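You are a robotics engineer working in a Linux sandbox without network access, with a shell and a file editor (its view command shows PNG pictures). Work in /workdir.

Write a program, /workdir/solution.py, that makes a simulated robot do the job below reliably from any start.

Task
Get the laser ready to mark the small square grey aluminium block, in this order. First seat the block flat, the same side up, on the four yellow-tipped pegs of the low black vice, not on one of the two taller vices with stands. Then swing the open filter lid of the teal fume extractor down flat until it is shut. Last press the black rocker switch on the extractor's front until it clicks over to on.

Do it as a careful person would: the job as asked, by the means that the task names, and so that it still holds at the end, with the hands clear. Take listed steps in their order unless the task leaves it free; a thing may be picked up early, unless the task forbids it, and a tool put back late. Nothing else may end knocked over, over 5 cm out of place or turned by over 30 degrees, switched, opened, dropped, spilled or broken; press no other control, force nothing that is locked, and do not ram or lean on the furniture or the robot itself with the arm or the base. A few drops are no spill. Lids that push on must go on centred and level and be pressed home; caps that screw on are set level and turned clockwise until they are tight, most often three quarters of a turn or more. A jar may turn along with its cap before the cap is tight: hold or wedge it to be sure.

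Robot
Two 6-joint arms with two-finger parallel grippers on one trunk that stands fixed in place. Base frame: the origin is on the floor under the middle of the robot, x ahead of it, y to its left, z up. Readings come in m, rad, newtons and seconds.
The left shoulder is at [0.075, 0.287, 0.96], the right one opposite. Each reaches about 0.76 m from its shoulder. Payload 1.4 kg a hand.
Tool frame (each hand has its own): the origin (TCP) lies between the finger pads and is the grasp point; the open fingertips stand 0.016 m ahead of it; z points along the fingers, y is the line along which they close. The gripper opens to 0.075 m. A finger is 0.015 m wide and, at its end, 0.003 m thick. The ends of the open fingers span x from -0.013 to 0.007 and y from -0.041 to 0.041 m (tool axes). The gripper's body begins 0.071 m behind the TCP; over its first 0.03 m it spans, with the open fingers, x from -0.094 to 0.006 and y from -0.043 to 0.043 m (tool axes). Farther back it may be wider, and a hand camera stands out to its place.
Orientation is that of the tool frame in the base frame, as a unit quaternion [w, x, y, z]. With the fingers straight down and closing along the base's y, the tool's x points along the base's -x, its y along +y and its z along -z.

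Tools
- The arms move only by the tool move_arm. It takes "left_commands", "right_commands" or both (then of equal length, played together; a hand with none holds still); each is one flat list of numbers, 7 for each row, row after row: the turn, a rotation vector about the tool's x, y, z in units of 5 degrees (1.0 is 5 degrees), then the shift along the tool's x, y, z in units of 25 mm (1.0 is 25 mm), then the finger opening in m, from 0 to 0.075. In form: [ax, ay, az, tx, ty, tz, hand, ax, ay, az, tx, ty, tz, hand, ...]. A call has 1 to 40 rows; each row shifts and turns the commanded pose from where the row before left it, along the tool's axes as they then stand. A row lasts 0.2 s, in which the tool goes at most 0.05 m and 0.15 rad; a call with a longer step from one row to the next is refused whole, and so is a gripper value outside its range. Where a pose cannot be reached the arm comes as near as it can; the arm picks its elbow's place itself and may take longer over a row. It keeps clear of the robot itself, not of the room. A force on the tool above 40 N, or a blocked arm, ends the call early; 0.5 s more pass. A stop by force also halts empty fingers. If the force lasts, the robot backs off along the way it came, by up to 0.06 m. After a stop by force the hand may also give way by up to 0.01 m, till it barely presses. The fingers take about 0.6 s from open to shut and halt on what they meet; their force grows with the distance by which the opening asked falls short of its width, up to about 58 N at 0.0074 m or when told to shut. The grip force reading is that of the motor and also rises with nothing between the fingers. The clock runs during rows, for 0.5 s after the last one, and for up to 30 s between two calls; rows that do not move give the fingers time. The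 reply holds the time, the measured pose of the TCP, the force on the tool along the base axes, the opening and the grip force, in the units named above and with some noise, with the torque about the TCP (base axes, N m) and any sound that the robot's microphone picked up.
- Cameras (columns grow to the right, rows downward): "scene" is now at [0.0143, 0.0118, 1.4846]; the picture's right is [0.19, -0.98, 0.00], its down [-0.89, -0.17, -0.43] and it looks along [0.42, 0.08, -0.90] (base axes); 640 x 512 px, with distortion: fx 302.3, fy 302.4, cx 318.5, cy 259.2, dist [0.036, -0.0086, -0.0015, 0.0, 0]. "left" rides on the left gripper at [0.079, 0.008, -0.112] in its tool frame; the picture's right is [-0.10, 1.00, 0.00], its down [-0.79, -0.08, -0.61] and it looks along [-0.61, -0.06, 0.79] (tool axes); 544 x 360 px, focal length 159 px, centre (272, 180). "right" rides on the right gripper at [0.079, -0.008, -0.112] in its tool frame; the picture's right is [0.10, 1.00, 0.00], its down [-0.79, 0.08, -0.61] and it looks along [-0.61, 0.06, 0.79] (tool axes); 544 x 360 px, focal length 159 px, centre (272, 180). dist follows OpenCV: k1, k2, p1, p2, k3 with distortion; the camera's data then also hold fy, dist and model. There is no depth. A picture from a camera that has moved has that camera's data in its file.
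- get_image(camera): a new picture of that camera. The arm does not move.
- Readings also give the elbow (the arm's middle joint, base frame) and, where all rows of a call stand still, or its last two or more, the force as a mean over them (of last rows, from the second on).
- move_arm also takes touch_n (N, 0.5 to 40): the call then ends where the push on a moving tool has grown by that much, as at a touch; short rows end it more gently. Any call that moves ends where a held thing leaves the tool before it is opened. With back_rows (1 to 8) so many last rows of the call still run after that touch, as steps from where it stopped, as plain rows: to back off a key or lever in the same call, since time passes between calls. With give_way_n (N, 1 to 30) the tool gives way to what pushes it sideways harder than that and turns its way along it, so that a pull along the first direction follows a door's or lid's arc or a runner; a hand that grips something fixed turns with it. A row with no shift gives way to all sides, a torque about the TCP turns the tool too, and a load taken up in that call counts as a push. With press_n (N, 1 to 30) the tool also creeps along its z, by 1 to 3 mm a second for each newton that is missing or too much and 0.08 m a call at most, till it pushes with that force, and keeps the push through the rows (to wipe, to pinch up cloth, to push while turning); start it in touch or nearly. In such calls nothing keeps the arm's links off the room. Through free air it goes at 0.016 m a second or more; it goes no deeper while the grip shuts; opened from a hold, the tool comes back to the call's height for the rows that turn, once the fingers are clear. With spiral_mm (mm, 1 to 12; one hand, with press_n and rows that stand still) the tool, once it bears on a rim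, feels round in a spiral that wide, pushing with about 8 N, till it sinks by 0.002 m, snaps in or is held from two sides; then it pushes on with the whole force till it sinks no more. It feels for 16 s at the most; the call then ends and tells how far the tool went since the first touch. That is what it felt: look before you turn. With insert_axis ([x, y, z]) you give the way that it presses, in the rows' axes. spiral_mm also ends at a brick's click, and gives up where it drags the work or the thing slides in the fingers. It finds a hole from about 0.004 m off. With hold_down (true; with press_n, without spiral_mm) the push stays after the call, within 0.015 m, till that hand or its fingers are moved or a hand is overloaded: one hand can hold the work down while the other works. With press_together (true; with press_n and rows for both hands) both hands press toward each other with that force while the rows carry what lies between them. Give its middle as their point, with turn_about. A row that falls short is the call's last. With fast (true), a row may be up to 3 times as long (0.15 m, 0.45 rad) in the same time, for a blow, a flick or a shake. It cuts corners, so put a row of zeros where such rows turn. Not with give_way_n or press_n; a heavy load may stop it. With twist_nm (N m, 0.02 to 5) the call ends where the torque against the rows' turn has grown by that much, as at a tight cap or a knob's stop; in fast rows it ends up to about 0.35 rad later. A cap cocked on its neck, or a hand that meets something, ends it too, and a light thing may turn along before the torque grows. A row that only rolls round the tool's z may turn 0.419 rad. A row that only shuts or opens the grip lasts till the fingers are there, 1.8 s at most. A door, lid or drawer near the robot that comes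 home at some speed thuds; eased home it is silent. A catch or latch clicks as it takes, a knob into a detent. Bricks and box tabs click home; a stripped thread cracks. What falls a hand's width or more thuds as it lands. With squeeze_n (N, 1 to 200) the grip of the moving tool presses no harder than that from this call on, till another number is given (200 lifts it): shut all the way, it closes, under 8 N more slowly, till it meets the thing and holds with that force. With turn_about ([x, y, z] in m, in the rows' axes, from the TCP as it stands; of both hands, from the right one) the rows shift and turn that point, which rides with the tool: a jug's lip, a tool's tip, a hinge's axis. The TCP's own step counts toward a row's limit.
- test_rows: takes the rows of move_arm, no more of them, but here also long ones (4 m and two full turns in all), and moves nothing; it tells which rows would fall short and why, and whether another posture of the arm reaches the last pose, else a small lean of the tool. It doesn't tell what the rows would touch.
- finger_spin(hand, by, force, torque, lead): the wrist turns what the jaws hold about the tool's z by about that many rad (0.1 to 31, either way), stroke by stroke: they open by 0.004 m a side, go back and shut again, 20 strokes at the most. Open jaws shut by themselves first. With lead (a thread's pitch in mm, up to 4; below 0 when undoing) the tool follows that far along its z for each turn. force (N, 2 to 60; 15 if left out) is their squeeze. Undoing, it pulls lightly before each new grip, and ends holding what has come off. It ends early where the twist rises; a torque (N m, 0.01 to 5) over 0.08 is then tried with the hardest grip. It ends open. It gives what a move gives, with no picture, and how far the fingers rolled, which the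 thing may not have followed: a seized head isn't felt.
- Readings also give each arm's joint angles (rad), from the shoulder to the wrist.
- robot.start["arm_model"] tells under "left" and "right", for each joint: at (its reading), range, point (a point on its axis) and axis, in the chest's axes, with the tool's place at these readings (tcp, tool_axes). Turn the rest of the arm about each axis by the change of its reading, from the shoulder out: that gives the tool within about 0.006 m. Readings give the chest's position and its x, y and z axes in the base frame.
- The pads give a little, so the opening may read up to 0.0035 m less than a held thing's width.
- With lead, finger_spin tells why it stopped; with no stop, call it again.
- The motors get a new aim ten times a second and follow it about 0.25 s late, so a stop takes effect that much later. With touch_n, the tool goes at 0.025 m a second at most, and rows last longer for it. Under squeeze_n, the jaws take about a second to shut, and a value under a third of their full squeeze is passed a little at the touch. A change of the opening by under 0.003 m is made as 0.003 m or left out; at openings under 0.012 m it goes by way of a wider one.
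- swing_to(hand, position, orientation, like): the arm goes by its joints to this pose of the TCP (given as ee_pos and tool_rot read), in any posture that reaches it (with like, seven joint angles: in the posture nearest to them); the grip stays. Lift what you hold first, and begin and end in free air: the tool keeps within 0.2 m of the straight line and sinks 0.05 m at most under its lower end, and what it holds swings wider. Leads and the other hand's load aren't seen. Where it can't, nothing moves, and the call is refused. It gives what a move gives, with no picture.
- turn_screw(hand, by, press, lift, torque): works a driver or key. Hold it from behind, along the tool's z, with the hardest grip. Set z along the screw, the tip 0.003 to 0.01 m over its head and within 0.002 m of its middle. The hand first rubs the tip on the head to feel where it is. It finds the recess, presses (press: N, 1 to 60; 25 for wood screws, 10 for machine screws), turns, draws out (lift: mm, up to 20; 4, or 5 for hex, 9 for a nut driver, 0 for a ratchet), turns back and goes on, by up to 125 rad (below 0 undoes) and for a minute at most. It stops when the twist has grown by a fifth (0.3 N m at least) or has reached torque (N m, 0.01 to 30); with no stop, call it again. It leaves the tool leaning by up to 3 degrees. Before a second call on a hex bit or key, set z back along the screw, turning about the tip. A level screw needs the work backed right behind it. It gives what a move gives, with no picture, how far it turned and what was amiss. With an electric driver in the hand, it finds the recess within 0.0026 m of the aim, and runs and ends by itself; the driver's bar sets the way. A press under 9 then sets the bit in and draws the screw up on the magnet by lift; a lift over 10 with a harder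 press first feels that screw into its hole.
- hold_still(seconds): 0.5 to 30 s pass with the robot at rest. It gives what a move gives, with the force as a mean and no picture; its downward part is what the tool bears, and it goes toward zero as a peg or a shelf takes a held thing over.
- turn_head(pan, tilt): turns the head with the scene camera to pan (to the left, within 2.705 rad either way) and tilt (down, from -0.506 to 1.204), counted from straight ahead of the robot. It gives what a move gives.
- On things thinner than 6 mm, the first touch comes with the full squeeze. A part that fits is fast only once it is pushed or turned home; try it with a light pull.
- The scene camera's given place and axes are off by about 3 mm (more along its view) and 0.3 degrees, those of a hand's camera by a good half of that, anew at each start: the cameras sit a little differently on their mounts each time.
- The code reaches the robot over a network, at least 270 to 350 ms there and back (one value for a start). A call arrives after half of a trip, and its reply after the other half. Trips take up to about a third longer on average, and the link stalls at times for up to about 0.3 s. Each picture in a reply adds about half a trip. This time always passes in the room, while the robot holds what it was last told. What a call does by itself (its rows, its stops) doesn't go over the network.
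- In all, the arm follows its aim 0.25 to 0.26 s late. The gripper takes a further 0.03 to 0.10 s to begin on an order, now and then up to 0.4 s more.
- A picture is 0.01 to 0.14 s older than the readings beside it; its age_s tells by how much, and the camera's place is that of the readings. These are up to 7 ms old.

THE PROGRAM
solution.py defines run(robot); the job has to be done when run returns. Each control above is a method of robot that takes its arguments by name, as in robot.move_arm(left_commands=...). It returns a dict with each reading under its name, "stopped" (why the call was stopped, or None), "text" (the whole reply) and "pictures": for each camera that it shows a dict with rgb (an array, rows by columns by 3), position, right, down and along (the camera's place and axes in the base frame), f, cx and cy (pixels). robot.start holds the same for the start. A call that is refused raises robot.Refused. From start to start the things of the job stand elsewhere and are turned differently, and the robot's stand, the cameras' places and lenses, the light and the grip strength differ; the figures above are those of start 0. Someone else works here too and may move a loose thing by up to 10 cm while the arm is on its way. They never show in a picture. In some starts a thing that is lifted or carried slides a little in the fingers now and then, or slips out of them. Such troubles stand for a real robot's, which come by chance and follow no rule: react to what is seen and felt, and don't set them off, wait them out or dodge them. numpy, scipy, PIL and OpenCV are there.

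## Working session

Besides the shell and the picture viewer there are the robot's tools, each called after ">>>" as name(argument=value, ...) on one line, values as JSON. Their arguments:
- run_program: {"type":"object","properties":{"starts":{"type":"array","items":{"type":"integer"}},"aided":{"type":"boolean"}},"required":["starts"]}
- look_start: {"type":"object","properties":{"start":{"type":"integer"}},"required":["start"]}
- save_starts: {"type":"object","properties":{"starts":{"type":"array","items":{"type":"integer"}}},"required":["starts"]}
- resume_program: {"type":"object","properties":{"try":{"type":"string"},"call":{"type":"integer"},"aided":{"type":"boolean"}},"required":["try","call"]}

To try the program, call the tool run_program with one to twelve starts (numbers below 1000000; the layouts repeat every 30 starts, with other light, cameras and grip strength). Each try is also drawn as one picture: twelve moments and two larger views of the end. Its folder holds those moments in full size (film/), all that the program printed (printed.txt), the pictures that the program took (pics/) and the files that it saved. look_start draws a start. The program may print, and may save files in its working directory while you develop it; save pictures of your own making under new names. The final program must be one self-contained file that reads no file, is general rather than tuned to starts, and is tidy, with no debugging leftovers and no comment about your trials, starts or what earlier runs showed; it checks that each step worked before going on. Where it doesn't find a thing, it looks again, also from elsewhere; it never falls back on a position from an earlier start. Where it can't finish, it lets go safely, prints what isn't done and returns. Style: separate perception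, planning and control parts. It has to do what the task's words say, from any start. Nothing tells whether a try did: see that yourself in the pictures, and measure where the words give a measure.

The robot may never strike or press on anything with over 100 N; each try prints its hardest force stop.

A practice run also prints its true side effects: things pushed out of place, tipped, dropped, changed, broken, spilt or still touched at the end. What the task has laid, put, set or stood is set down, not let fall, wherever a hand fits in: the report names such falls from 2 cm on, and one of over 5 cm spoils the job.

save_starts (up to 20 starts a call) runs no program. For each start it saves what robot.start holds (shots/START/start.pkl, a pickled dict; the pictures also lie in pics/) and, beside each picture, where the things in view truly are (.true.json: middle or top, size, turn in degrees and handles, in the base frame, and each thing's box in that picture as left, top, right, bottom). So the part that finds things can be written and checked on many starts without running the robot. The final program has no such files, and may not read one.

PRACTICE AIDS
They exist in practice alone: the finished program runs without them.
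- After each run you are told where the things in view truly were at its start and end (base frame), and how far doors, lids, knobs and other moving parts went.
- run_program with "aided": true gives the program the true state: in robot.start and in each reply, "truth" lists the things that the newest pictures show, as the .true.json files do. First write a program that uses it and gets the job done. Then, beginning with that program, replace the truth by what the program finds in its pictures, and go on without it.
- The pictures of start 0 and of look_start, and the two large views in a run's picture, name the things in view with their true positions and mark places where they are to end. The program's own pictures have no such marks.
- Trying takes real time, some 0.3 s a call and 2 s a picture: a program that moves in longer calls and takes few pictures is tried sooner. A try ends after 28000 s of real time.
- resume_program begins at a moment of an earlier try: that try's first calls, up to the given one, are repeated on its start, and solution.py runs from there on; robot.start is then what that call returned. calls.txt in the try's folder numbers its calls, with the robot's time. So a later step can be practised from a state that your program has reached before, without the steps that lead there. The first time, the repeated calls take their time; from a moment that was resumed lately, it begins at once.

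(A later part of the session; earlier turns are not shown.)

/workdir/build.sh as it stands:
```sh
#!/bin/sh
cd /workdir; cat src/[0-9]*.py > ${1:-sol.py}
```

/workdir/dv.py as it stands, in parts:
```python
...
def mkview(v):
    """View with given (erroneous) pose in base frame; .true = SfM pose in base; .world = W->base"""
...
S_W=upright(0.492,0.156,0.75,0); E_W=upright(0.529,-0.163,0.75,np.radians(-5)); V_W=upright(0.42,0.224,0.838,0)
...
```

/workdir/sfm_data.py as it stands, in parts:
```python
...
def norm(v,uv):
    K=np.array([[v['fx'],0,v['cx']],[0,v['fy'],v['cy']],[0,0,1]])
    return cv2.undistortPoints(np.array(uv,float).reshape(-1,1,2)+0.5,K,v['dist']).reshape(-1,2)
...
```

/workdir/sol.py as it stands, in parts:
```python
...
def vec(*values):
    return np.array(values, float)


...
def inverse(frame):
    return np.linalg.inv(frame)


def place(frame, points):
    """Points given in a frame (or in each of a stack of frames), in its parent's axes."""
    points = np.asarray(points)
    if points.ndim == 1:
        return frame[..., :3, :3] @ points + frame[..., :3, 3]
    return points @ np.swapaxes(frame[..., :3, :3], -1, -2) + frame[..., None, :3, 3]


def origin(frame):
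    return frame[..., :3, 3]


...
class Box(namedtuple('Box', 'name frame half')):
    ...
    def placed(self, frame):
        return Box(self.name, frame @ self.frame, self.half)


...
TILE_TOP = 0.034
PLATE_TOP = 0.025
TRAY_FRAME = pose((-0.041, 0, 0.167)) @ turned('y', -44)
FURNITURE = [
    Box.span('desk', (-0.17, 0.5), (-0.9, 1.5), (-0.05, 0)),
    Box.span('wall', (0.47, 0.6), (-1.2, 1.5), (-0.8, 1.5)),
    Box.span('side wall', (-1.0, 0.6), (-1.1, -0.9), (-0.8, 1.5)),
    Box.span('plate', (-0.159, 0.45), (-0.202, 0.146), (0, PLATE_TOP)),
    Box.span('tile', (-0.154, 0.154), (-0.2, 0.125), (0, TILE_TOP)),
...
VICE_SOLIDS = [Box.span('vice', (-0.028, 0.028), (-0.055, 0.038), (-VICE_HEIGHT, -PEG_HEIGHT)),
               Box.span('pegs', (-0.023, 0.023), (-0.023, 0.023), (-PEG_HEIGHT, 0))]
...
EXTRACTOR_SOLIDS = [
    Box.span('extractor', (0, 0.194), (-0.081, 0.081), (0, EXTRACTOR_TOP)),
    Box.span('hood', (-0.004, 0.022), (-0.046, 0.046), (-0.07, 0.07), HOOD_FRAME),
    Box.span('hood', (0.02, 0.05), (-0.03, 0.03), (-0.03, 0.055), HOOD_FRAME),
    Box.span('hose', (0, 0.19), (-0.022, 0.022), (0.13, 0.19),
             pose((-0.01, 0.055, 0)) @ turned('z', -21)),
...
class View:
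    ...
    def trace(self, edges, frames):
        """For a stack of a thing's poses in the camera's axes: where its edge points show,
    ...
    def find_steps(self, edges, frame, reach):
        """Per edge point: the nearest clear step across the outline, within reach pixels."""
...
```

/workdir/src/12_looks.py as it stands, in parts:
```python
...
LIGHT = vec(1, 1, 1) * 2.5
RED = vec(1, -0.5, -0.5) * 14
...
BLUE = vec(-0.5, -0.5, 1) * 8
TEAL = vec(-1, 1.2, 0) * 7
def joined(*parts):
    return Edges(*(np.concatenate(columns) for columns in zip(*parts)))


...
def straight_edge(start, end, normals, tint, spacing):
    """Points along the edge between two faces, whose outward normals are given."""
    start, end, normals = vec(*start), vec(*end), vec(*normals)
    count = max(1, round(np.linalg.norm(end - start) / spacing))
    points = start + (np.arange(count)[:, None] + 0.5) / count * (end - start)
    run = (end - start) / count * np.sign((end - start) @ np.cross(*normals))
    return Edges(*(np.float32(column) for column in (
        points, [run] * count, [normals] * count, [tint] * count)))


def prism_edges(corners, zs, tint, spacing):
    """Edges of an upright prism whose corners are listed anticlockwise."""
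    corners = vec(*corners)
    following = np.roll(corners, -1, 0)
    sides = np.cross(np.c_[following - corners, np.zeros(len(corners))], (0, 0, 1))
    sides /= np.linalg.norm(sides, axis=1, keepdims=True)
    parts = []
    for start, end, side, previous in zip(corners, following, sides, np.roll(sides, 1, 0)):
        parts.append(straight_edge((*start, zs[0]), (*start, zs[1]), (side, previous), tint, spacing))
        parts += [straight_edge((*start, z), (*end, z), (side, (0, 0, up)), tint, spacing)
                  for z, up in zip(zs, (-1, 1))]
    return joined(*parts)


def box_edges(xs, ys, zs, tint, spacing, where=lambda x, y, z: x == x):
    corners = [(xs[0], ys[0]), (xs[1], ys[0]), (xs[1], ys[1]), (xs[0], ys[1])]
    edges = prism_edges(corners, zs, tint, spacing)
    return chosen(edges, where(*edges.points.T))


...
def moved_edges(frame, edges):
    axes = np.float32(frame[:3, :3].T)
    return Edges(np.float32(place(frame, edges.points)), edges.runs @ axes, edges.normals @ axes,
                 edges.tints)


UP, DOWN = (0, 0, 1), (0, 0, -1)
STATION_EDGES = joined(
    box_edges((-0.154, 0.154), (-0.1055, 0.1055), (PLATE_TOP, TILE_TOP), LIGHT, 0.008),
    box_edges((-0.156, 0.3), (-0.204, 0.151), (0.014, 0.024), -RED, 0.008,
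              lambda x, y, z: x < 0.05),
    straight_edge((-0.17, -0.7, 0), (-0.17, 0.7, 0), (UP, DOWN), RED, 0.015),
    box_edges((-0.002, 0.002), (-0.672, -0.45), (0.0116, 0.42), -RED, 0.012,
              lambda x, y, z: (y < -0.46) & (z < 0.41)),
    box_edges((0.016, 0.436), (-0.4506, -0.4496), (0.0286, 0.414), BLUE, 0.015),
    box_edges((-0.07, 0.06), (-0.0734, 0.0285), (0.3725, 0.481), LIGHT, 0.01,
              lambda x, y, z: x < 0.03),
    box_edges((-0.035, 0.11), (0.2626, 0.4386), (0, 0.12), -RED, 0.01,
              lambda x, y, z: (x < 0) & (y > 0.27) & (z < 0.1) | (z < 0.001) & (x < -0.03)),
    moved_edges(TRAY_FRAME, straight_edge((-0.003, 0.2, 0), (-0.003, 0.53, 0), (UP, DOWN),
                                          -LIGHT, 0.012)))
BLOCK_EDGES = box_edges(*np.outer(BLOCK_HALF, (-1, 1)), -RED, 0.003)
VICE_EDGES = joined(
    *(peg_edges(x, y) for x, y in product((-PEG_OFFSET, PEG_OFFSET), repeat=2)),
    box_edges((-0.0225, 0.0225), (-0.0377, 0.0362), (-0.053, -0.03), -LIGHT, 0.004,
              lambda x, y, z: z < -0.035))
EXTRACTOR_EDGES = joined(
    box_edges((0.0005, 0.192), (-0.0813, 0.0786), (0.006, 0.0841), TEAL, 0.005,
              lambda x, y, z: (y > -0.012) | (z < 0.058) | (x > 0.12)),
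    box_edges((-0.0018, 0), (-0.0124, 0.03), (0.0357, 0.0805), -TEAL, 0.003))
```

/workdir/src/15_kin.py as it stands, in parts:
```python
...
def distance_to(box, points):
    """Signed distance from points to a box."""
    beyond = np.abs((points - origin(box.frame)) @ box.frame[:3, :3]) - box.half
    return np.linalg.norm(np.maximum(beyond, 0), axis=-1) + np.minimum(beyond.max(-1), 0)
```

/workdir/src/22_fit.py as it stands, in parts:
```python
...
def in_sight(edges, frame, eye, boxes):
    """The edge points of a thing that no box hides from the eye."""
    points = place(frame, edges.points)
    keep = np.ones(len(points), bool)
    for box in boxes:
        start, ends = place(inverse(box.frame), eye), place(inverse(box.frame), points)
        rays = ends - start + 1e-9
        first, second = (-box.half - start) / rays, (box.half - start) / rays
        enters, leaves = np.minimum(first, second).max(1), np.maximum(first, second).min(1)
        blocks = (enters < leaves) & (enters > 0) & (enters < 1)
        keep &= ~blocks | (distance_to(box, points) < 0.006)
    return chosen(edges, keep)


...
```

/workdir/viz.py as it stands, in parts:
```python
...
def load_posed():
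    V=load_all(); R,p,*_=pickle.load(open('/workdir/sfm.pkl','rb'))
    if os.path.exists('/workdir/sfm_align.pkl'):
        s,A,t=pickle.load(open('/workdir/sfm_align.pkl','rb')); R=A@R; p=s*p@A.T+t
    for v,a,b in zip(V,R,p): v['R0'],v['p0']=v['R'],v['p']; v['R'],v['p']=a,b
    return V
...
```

View /workdir/v/m.png

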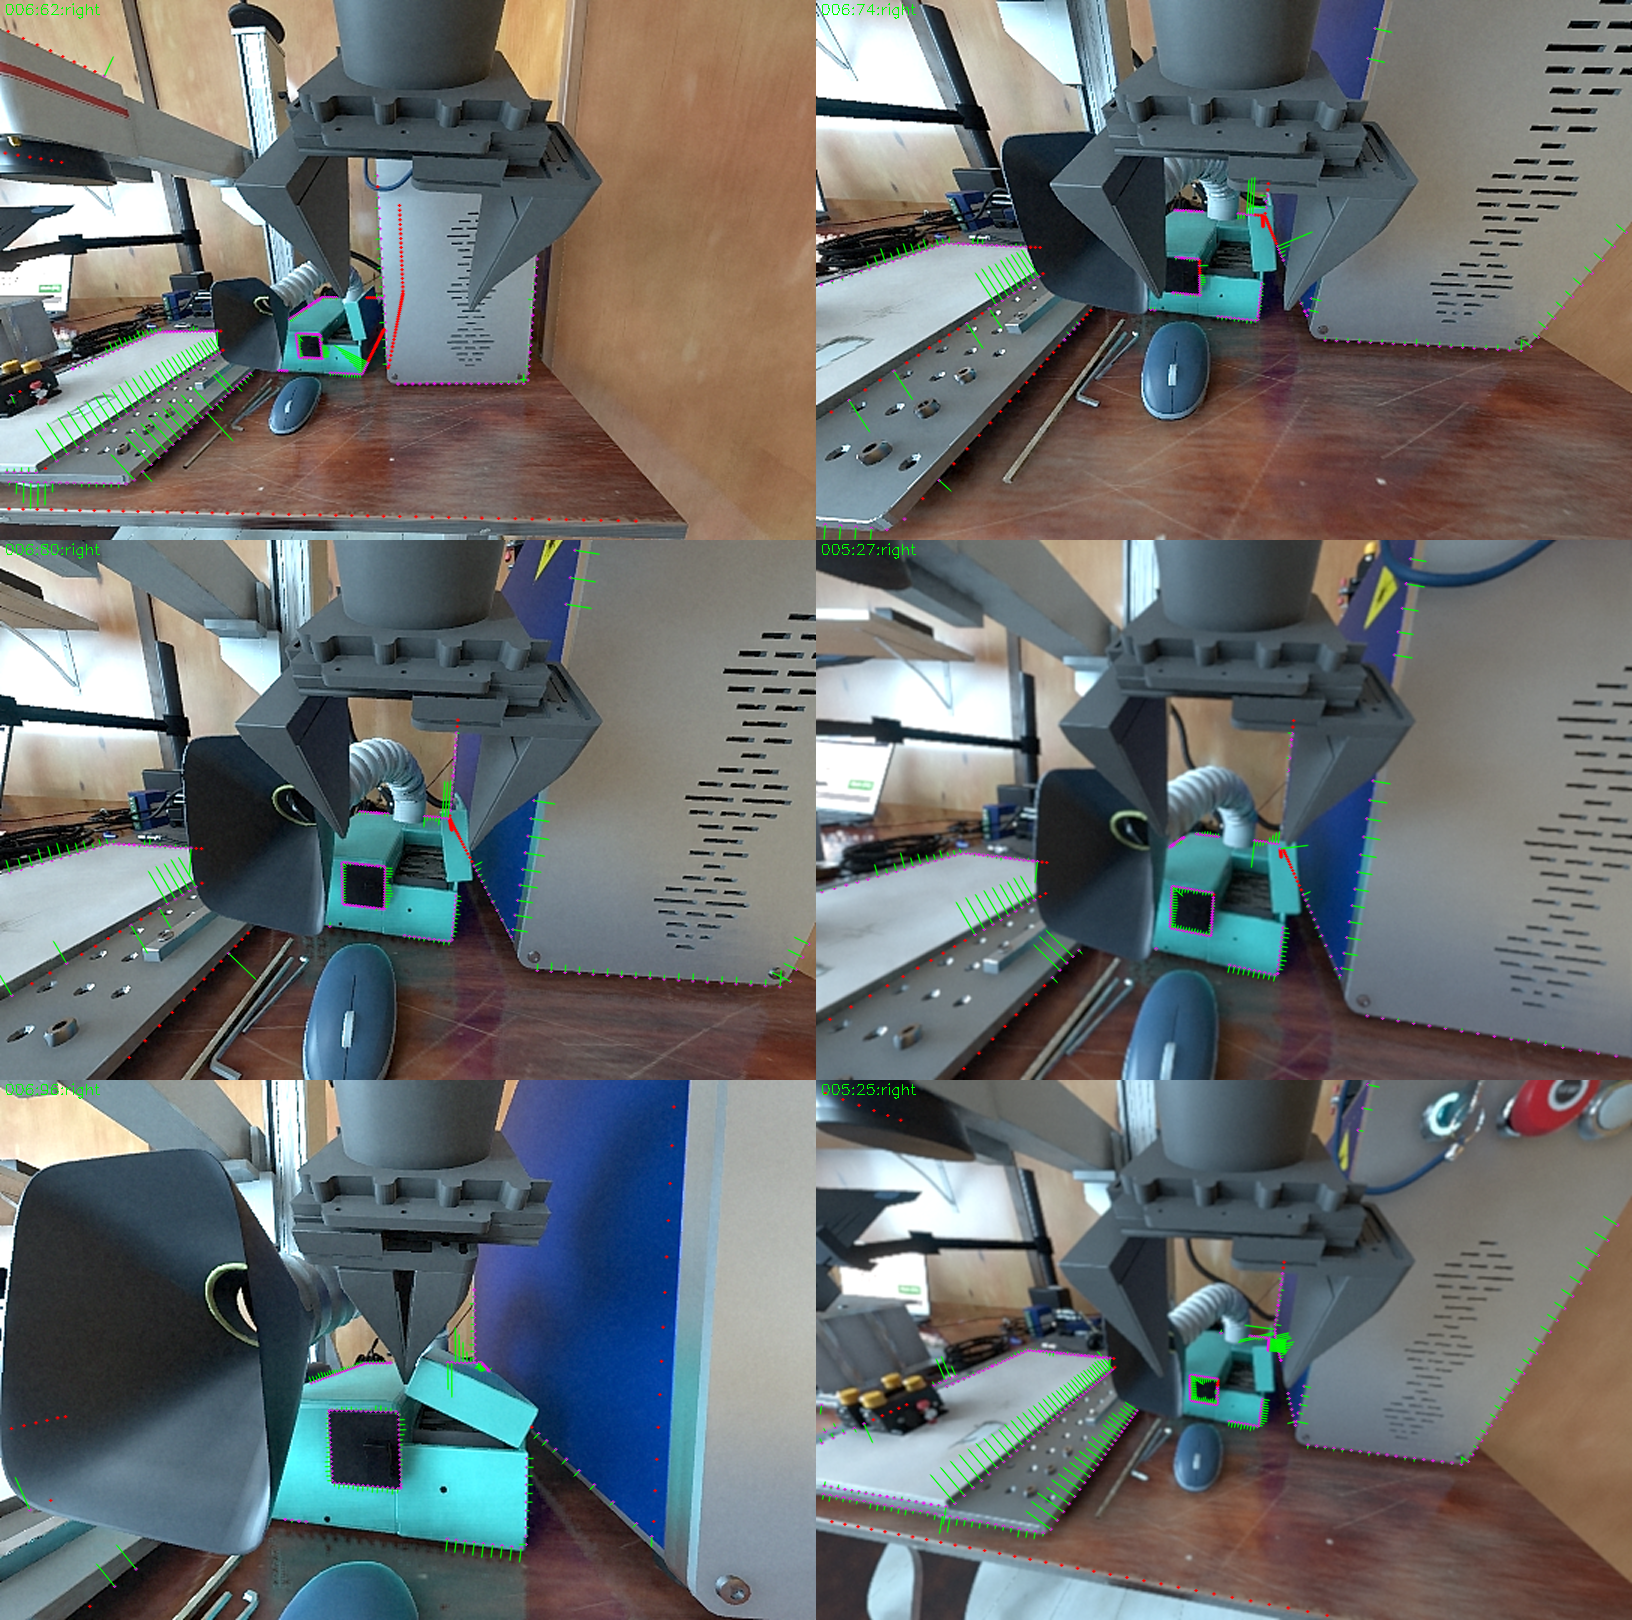

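```bash
cd /workdir && python - <<'E'
s=open('src/12_looks.py').read()
s=s.replace('''    run = (end - start) / count * np.sign((end - start) @ np.cross(*normals))
''','''    run = (end - start) / count * np.sign((end - start) @ np.cross(*normals))
''')
s=s.replace('''def prism_edges(''','''def sheet_edge(start, end, outward, tint, spacing):
    """Points along the edge of a flat face, which counts from every side."""
    face = np.cross(np.subtract(end, start), outward)
    face = face / np.linalg.norm(face)
    return straight_edge(start, end, (face, 1e-3 * vec(*outward) - face), tint, spacing)


def prism_edges(''')
i=s.index('UP, DOWN =')
s=s[:i]+'''STATION_EDGES = joined(
    box_edges((-0.154, 0.154), (-0.1055, 0.1055), (PLATE_TOP, TILE_TOP), LIGHT, 0.008,
              lambda x, y, z: y > -0.105),
    sheet_edge((-0.154, -0.1055, TILE_TOP), (0.154, -0.1055, TILE_TOP), (0, -1, 0), LIGHT, 0.008),
    box_edges((-0.156, 0.3), (-0.204, 0.151), (0.014, 0.024), -RED, 0.008,
              lambda x, y, z: (x < 0.05) & (y > -0.2)),
    sheet_edge((-0.15, -0.2035, 0.0245), (0.1, -0.2035, 0.0245), (0, -1, 0), LIGHT - RED / 2, 0.008),
    sheet_edge((-0.17, -0.7, 0), (-0.17, 0.7, 0), (-1, 0, 0), RED, 0.015),
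    box_edges((-0.002, 0.002), (-0.672, -0.45), (0.0116, 0.42), -RED, 0.012,
              lambda x, y, z: (y < -0.46) & (z < 0.41)),
    box_edges((0.0125, 0.436), (-0.4506, -0.4496), (0.0286, 0.414), BLUE, 0.015),
    box_edges((-0.07, 0.06), (-0.0734, 0.0285), (0.3725, 0.481), LIGHT, 0.01,
              lambda x, y, z: x < 0.03),
    box_edges((-0.035, 0.11), (0.2626, 0.4386), (0, 0.12), -RED, 0.01,
              lambda x, y, z: (x < -0.03) & (z < 0.1) & ((y > 0.27) | (z < 0.001))),
    moved_edges(TRAY_FRAME, sheet_edge((-0.003, 0.2, 0), (-0.003, 0.53, 0), (-1, 0, 0),
                                       -LIGHT, 0.012)))
'''+s[s.index('BLOCK_EDGES ='):]
s=s.replace('''    box_edges((-0.0018, 0), (-0.0124, 0.03), (0.0357, 0.0805), -TEAL, 0.003))''','''    box_edges((-0.0018, 0), (-0.0124, 0.03), (0.0357, 0.0805), -TEAL, 0.003))''')
open('src/12_looks.py','w').write(s)
s=open('src/22_fit.py').read()
s=s.replace('''        blocks = (enters < leaves) & (enters > 0) & (enters < 1)
        keep &= ~blocks | (distance_to(box, points) < 0.006)
''','''        inside = (np.minimum(leaves, 1) - enters) * np.linalg.norm(rays, axis=1)
        keep &= (enters < 0) | (inside < np.where(distance_to(box, points) < 0.006, 0.05, 0))
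''')
open('src/22_fit.py','w').write(s)
E
./build.sh
cat > t17.py <<'E'
from dv import *
# per-edge bias in mm, using survey poses
V=[mkview(v) for v in load_posed() if v['id'][:3] in('005','006')]
from collections import defaultdict
acc=defaultdict(list)
for w in V:
    st,ex,vi=w.world@S_W,w.world@E_W,w.world@V_W
    boxes=[b.placed(st) for b in FURNITURE]+[b.placed(vi) for b in VICE_SOLIDS]+[b.placed(ex) for b in EXTRACTOR_SOLIDS]
    for nm,F,e in(('S',st,STATION_EDGES),('E',ex,EXTRACTOR_EDGES)):
        e=in_sight(e,F,origin(w.true),boxes); C=inverse(w.true)@F
        px,out,wt=(a[0] for a in w.trace(e,C[None])); f,_,wt2,stg=w.find_steps(e,C,4)
        d=np.sum((f-px)*out,1); z=place(C,e.points)[:,2]
        for P,r,a,b,dd,zz in zip(e.points,e.runs,wt2,stg,d,z):
            if a>0:
                k=np.argmax(abs(r)); key=[round(float(x),4) for x in P]; key[k]='xyz'[k]
                acc[(nm,str(key),w.cam)].append((a,b,dd,dd*zz/w.focal[0]*1000))
for k in sorted(acc):
    A=np.array(acc[k]); g=A[:,1]>0.3
    if A[:,0].sum()>60 and g.any() and k[2]!='scene': print(*k,'n %d found %.2f px %.2f mad %.2f mm %.1f'%(A[:,0].sum(),g.mean(),np.median(A[g,2]),np.median(abs(A[g,2]-np.median(A[g,2]))),np.median(A[g,3])))
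E
python t17.py; python t15.py 1 | grep right | cut -c1-125
```

```text
E ['x', -0.0813, 0.006] right n 96 found 0.38 px -1.22 mad 1.71 mm -1.5
E ['x', -0.0813, 0.0841] left n 75 found 0.99 px -0.04 mad 0.15 mm -0.1
E ['x', -0.0813, 0.0841] right n 63 found 0.69 px -0.13 mad 1.76 mm -0.3
E ['x', 0.0786, 0.006] left n 101 found 0.65 px 0.35 mad 0.25 mm 0.8
E ['x', 0.0786, 0.0841] right n 100 found 0.96 px -0.16 mad 0.20 mm -0.4
E [-0.0018, 'y', 0.0357] right n 220 found 0.97 px -0.04 mad 0.48 mm -0.0
E [-0.0018, 0.03, 'z'] right n 170 found 0.97 px -0.17 mad 0.56 mm -0.3
E [0.0, 'y', 0.0805] right n 213 found 0.98 px -0.24 mad 0.35 mm -0.4
E [0.0, -0.0124, 'z'] right n 188 found 0.94 px 0.17 mad 0.43 mm 0.2
E [0.0005, 'y', 0.006] left n 163 found 1.00 px -0.33 mad 0.13 mm -0.8
E [0.0005, 'y', 0.006] right n 438 found 0.96 px 0.12 mad 0.60 mm 0.2
E [0.0005, -0.0813, 'z'] right n 190 found 1.00 px 0.19 mad 0.55 mm 0.3
E [0.0005, 0.0786, 'z'] right n 81 found 0.77 px -0.46 mad 1.04 mm -0.6
E [0.192, 'y', 0.0841] left n 149 found 1.00 px 0.01 mad 0.18 mm 0.0
E [0.192, 'y', 0.0841] right n 181 found 0.87 px -0.00 mad 0.41 mm -0.0
E [0.192, 0.0786, 'z'] left n 158 found 0.36 px 0.12 mad 0.26 mm 0.4
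S ['x', -0.1055, 0.034] left n 883 found 1.00 px 0.01 mad 0.13 mm 0.0
S ['x', -0.1055, 0.034] right n 453 found 0.90 px 0.05 mad 0.21 mm 0.1
S ['x', -0.2035, 0.0245] left n 676 found 0.89 px 0.13 mad 0.70 mm 0.3
S ['x', -0.2035, 0.0245] right n 355 found 0.94 px -0.01 mad 0.31 mm -0.0
S ['x', -0.4496, 0.0286] right n 385 found 0.72 px -0.32 mad 0.69 mm -0.7
S ['x', -0.4496, 0.414] left n 163 found 0.46 px -1.31 mad 2.52 mm -4.4
S ['x', -0.4496, 0.414] right n 95 found 0.89 px -0.92 mad 1.53 mm -1.5
S ['x', 0.1055, 0.025] left n 344 found 1.00 px -0.27 mad 0.50 mm -0.5
S ['x', 0.1055, 0.034] left n 262 found 0.91 px 0.13 mad 0.26 mm 0.2
S ['x', 0.1055, 0.034] right n 311 found 0.92 px 0.13 mad 0.59 mm 0.3
S ['x', 0.151, 0.014] left n 215 found 1.00 px 0.27 mad 0.13 mm 0.5
S ['x', 0.151, 0.024] left n 343 found 0.95 px 0.24 mad 0.22 mm 0.3
S ['x', 0.151, 0.024] right n 62 found 0.96 px -0.13 mad 0.22 mm -0.3
S [-0.002, 'y', 0.0116] left n 106 found 0.98 px -0.45 mad 0.21 mm -1.5
S [-0.002, 'y', 0.0116] right n 264 found 0.99 px -0.42 mad 0.35 mm -0.7
S [-0.002, -0.672, 'z'] left n 155 found 1.00 px -0.47 mad 0.13 mm -1.9
S [-0.002, -0.672, 'z'] right n 217 found 0.98 px -0.70 mad 0.46 mm -1.3
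S [-0.035, 'y', 0.0] left n 335 found 1.00 px 0.38 mad 0.23 mm 0.6
S [-0.035, 0.4386, 'z'] left n 164 found 0.99 px 0.77 mad 0.27 mm 1.3
S [-0.0432, 'y', 0.1649] left n 362 found 0.95 px 1.61 mad 0.73 mm 2.1
S [-0.154, 'y', 0.025] left n 455 found 1.00 px -0.44 mad 0.30 mm -0.5
S [-0.154, 'y', 0.025] right n 136 found 0.99 px 0.54 mad 0.95 mm 1.0
S [-0.156, 'y', 0.014] left n 687 found 0.98 px -0.08 mad 0.41 mm -0.1
S [-0.156, 'y', 0.014] right n 236 found 1.00 px 0.56 mad 0.29 mm 1.0
S [-0.17, 'y', 0.0] left n 882 found 0.78 px -0.22 mad 0.65 mm -0.3
S [-0.17, 'y', 0.0] right n 343 found 0.94 px -0.08 mad 0.92 mm -0.1
S [0.0125, -0.4496, 'z'] right n 64 found 0.80 px 0.09 mad 0.25 mm 0.2
S [0.0125, -0.4506, 'z'] left n 170 found 0.98 px -0.02 mad 0.18 mm -0.1
S [0.0125, -0.4506, 'z'] right n 299 found 0.74 px 0.79 mad 0.52 mm 0.9
S [0.154, 'y', 0.034] left n 507 found 1.00 px -0.04 mad 0.21 mm -0.1
S [0.154, 'y', 0.034] right n 238 found 0.88 px 0.00 mad 0.21 mm 0.0
S [0.436, -0.4496, 'z'] left n 506 found 0.98 px -0.08 mad 0.27 mm -0.3
S [0.436, -0.4496, 'z'] right n 320 found 0.93 px 0.10 mad 0.49 mm 0.3
006:0:right    pre  7.2mm 4.87deg post  1.6mm 0.21deg rel  1.3mm 0.21deg [-0.1 -0.3  1.2] m 0.80 [0.82 0.72 0.94] [249.  52. 
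006:62:right   pre 16.1mm 7.15deg post  2.7mm 0.33deg rel  2.7mm 0.41deg [-2.4 -0.3 -1. ] m 0.68 [0.85 0.83 0.75] [204.  28. 
006:64:right   pre 15.6mm 6.79deg post  0.6mm 0.11deg rel  1.3mm 0.19deg [-0.8 -0.7  0.6] m 0.77 [0.85 0.79 0.67] [227.  42. 
006:66:right   pre 21.9mm 5.11deg post  2.1mm 0.16deg rel  1.5mm 0.18deg [-1.2  0.1 -0.9] m 0.79 [0.9  0.86 0.9 ] [246.  38. 
006:68:right   pre 18.3mm 5.72deg post  1.6mm 0.18deg rel  1.4mm 0.26deg [ 0.1 -0.1 -1.3] m 0.73 [0.85 0.72 0.87] [210.  33. 
006:70:right   pre 19.4mm 4.17deg post  1.1mm 0.22deg rel  1.0mm 0.25deg [ 0.2 -0.2  0.9] m 0.71 [0.93 0.   0.84] [166.   0. 
006:72:right   pre 10.7mm 5.15deg post  0.6mm 0.36deg rel  1.6mm 0.36deg [ 1.5  0.6 -0.5] m 0.77 [0.81 0.73 0.88] [238.  47. 
006:74:right   pre  9.1mm 5.35deg post  1.3mm 0.39deg rel  1.2mm 0.25deg [-0.4  0.9  0.8] m 0.63 [0.85 0.   0.81] [132.   0. 
006:76:right   pre 13.2mm 6.23deg post  1.0mm 0.29deg rel  2.2mm 0.38deg [-1.5  0.4  1.6] m 0.75 [0.86 0.7  0.8 ] [160.  57. 
006:78:right   pre 14.3mm 4.59deg post  1.5mm 0.33deg rel  0.8mm 0.40deg [ 0.2 -0.8  0.1] m 0.70 [0.94 0.   0.96] [123.   0. 
006:80:right   pre 14.4mm 5.43deg post  2.8mm 0.54deg rel  1.6mm 0.47deg [0.5 1.5 0.4] m 0.65 [0.84 0.   0.9 ] [131.   0.  57
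006:82:right   pre 13.7mm 5.57deg post  2.1mm 0.43deg rel  0.7mm 0.53deg [ 0.4  0.5 -0.3] m 0.62 [0.7  0.   0.94] [82.  0. 90
006:84:right   pre  9.0mm 4.32deg post  4.2mm 1.51deg rel  4.9mm 1.60deg [-3.8 -0.8  2.9] m 0.62 [0.8  0.   0.88] [64.  0. 80
006:86:right   pre 16.4mm 3.63deg post 14.8mm 4.32deg rel 11.3mm 4.35deg [-6.1  8.4 -4.4] m 0.53 [0.63 0.   0.81] [35.  0. 85
006:88:right   pre 19.1mm 3.98deg post  7.5mm 1.84deg rel 10.8mm 2.50deg [-2.6  9.7 -4.1] m 0.46 [0.68 0.   0.8 ] [32.  0. 42
006:90:right   pre 11.3mm 5.44deg post  1.2mm 0.43deg rel  1.3mm 0.60deg [ 0.3 -0.2 -1.2] m 0.67 [0.81 0.   0.88] [96.  0. 45
006:92:right   pre 33.0mm 9.54deg post 19.3mm 5.57deg rel 20.9mm 5.50deg [  4.9  -0.8 -20.3] m 0.52 [0.66 0.47 0.69] [112.  4
006:94:right   pre 11.4mm 5.44deg post  4.5mm 0.29deg rel  4.2mm 0.65deg [-0.1  0.5  4.1] m 0.62 [0.65 0.   0.92] [ 51.   0. 
006:96:right   pre 12.4mm 5.59deg post  2.1mm 0.89deg rel  1.5mm 0.86deg [-0.4  0.9  1.2] m 0.68 [0.74 0.   0.92] [49.  0. 94
006:98:right   pre 11.2mm 5.88deg post  3.5mm 1.49deg rel  2.1mm 2.07deg [-0.8 -1.6  1.1] m 0.65 [0.72 0.   0.9 ] [ 85.   0. 
006:100:right  pre  8.4mm 5.80deg post  2.8mm 1.57deg rel  2.0mm 2.03deg [-0.3 -1.8  0.8] m 0.74 [0.77 0.53 0.82] [ 98.  34. 
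006:102:right  pre 14.6mm 4.97deg post  4.5mm 0.48deg rel  3.8mm 0.48deg [-1.4 -0.3  3.5] m 0.70 [0.82 0.   0.87] [55.  0. 96
006:104:right  pre 21.6mm 6.31deg post  4.3mm 2.53deg rel  4.4mm 2.38deg [-3.6  2.5 -0.4] m 0.62 [0.94 0.66 0.61] [116.  38. 
006:106:right  pre 16.0mm 3.90deg post  3.5mm 1.53deg rel  1.4mm 1.43deg [-0.4 -0.2  1.4] m 0.61 [0.85 0.   0.76] [78.  0. 61
005:0:right    pre  3.6mm 1.74deg post  0.6mm 0.23deg rel  0.5mm 0.21deg [-0.1 -0.4 -0.2] m 0.81 [0.91 0.84 0.85] [193.  38. 
005:25:right   pre  3.5mm 2.48deg post  2.6mm 0.58deg rel  2.2mm 0.54deg [ 1.3  1.8 -0.4] m 0.78 [0.86 0.72 0.87] [240.  62. 
005:27:right   pre  3.2mm 2.84deg post  0.8mm 0.25deg rel  1.0mm 0.43deg [-0.6  0.5  0.7] m 0.67 [0.85 0.   0.9 ] [124.   0. 
005:29:right   pre  3.7mm 2.72deg post  0.9mm 0.18deg rel  1.0mm 0.62deg [-0.5  0.8  0.3] m 0.62 [0.72 0.   0.9 ] [93.  0. 85
005:31:right   pre  3.8mm 2.74deg post  0.7mm 0.26deg rel  0.9mm 0.63deg [-0.4  0.8  0.1] m 0.64 [0.73 0.   0.9 ] [90.  0. 85
005:34:right   pre  6.8mm 2.88deg post  5.5mm 1.64deg rel  4.0mm 1.09deg [ 3.5  1.9 -0.6] m 0.63 [0.82 0.   0.75] [69.  0. 56
005:37:right   pre  4.8mm 3.20deg post  8.9mm 1.24deg rel  9.6mm 1.32deg [ 8.9 -3.2  1.7] m 0.45 [0.81 0.   0.37] [20.  0. 17
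005:40:right   pre  4.6mm 3.44deg post  3.4mm 0.82deg rel  3.5mm 1.35deg [-0.1 -0.9  3.3] m 0.66 [0.76 0.   0.94] [113.   0. 
```

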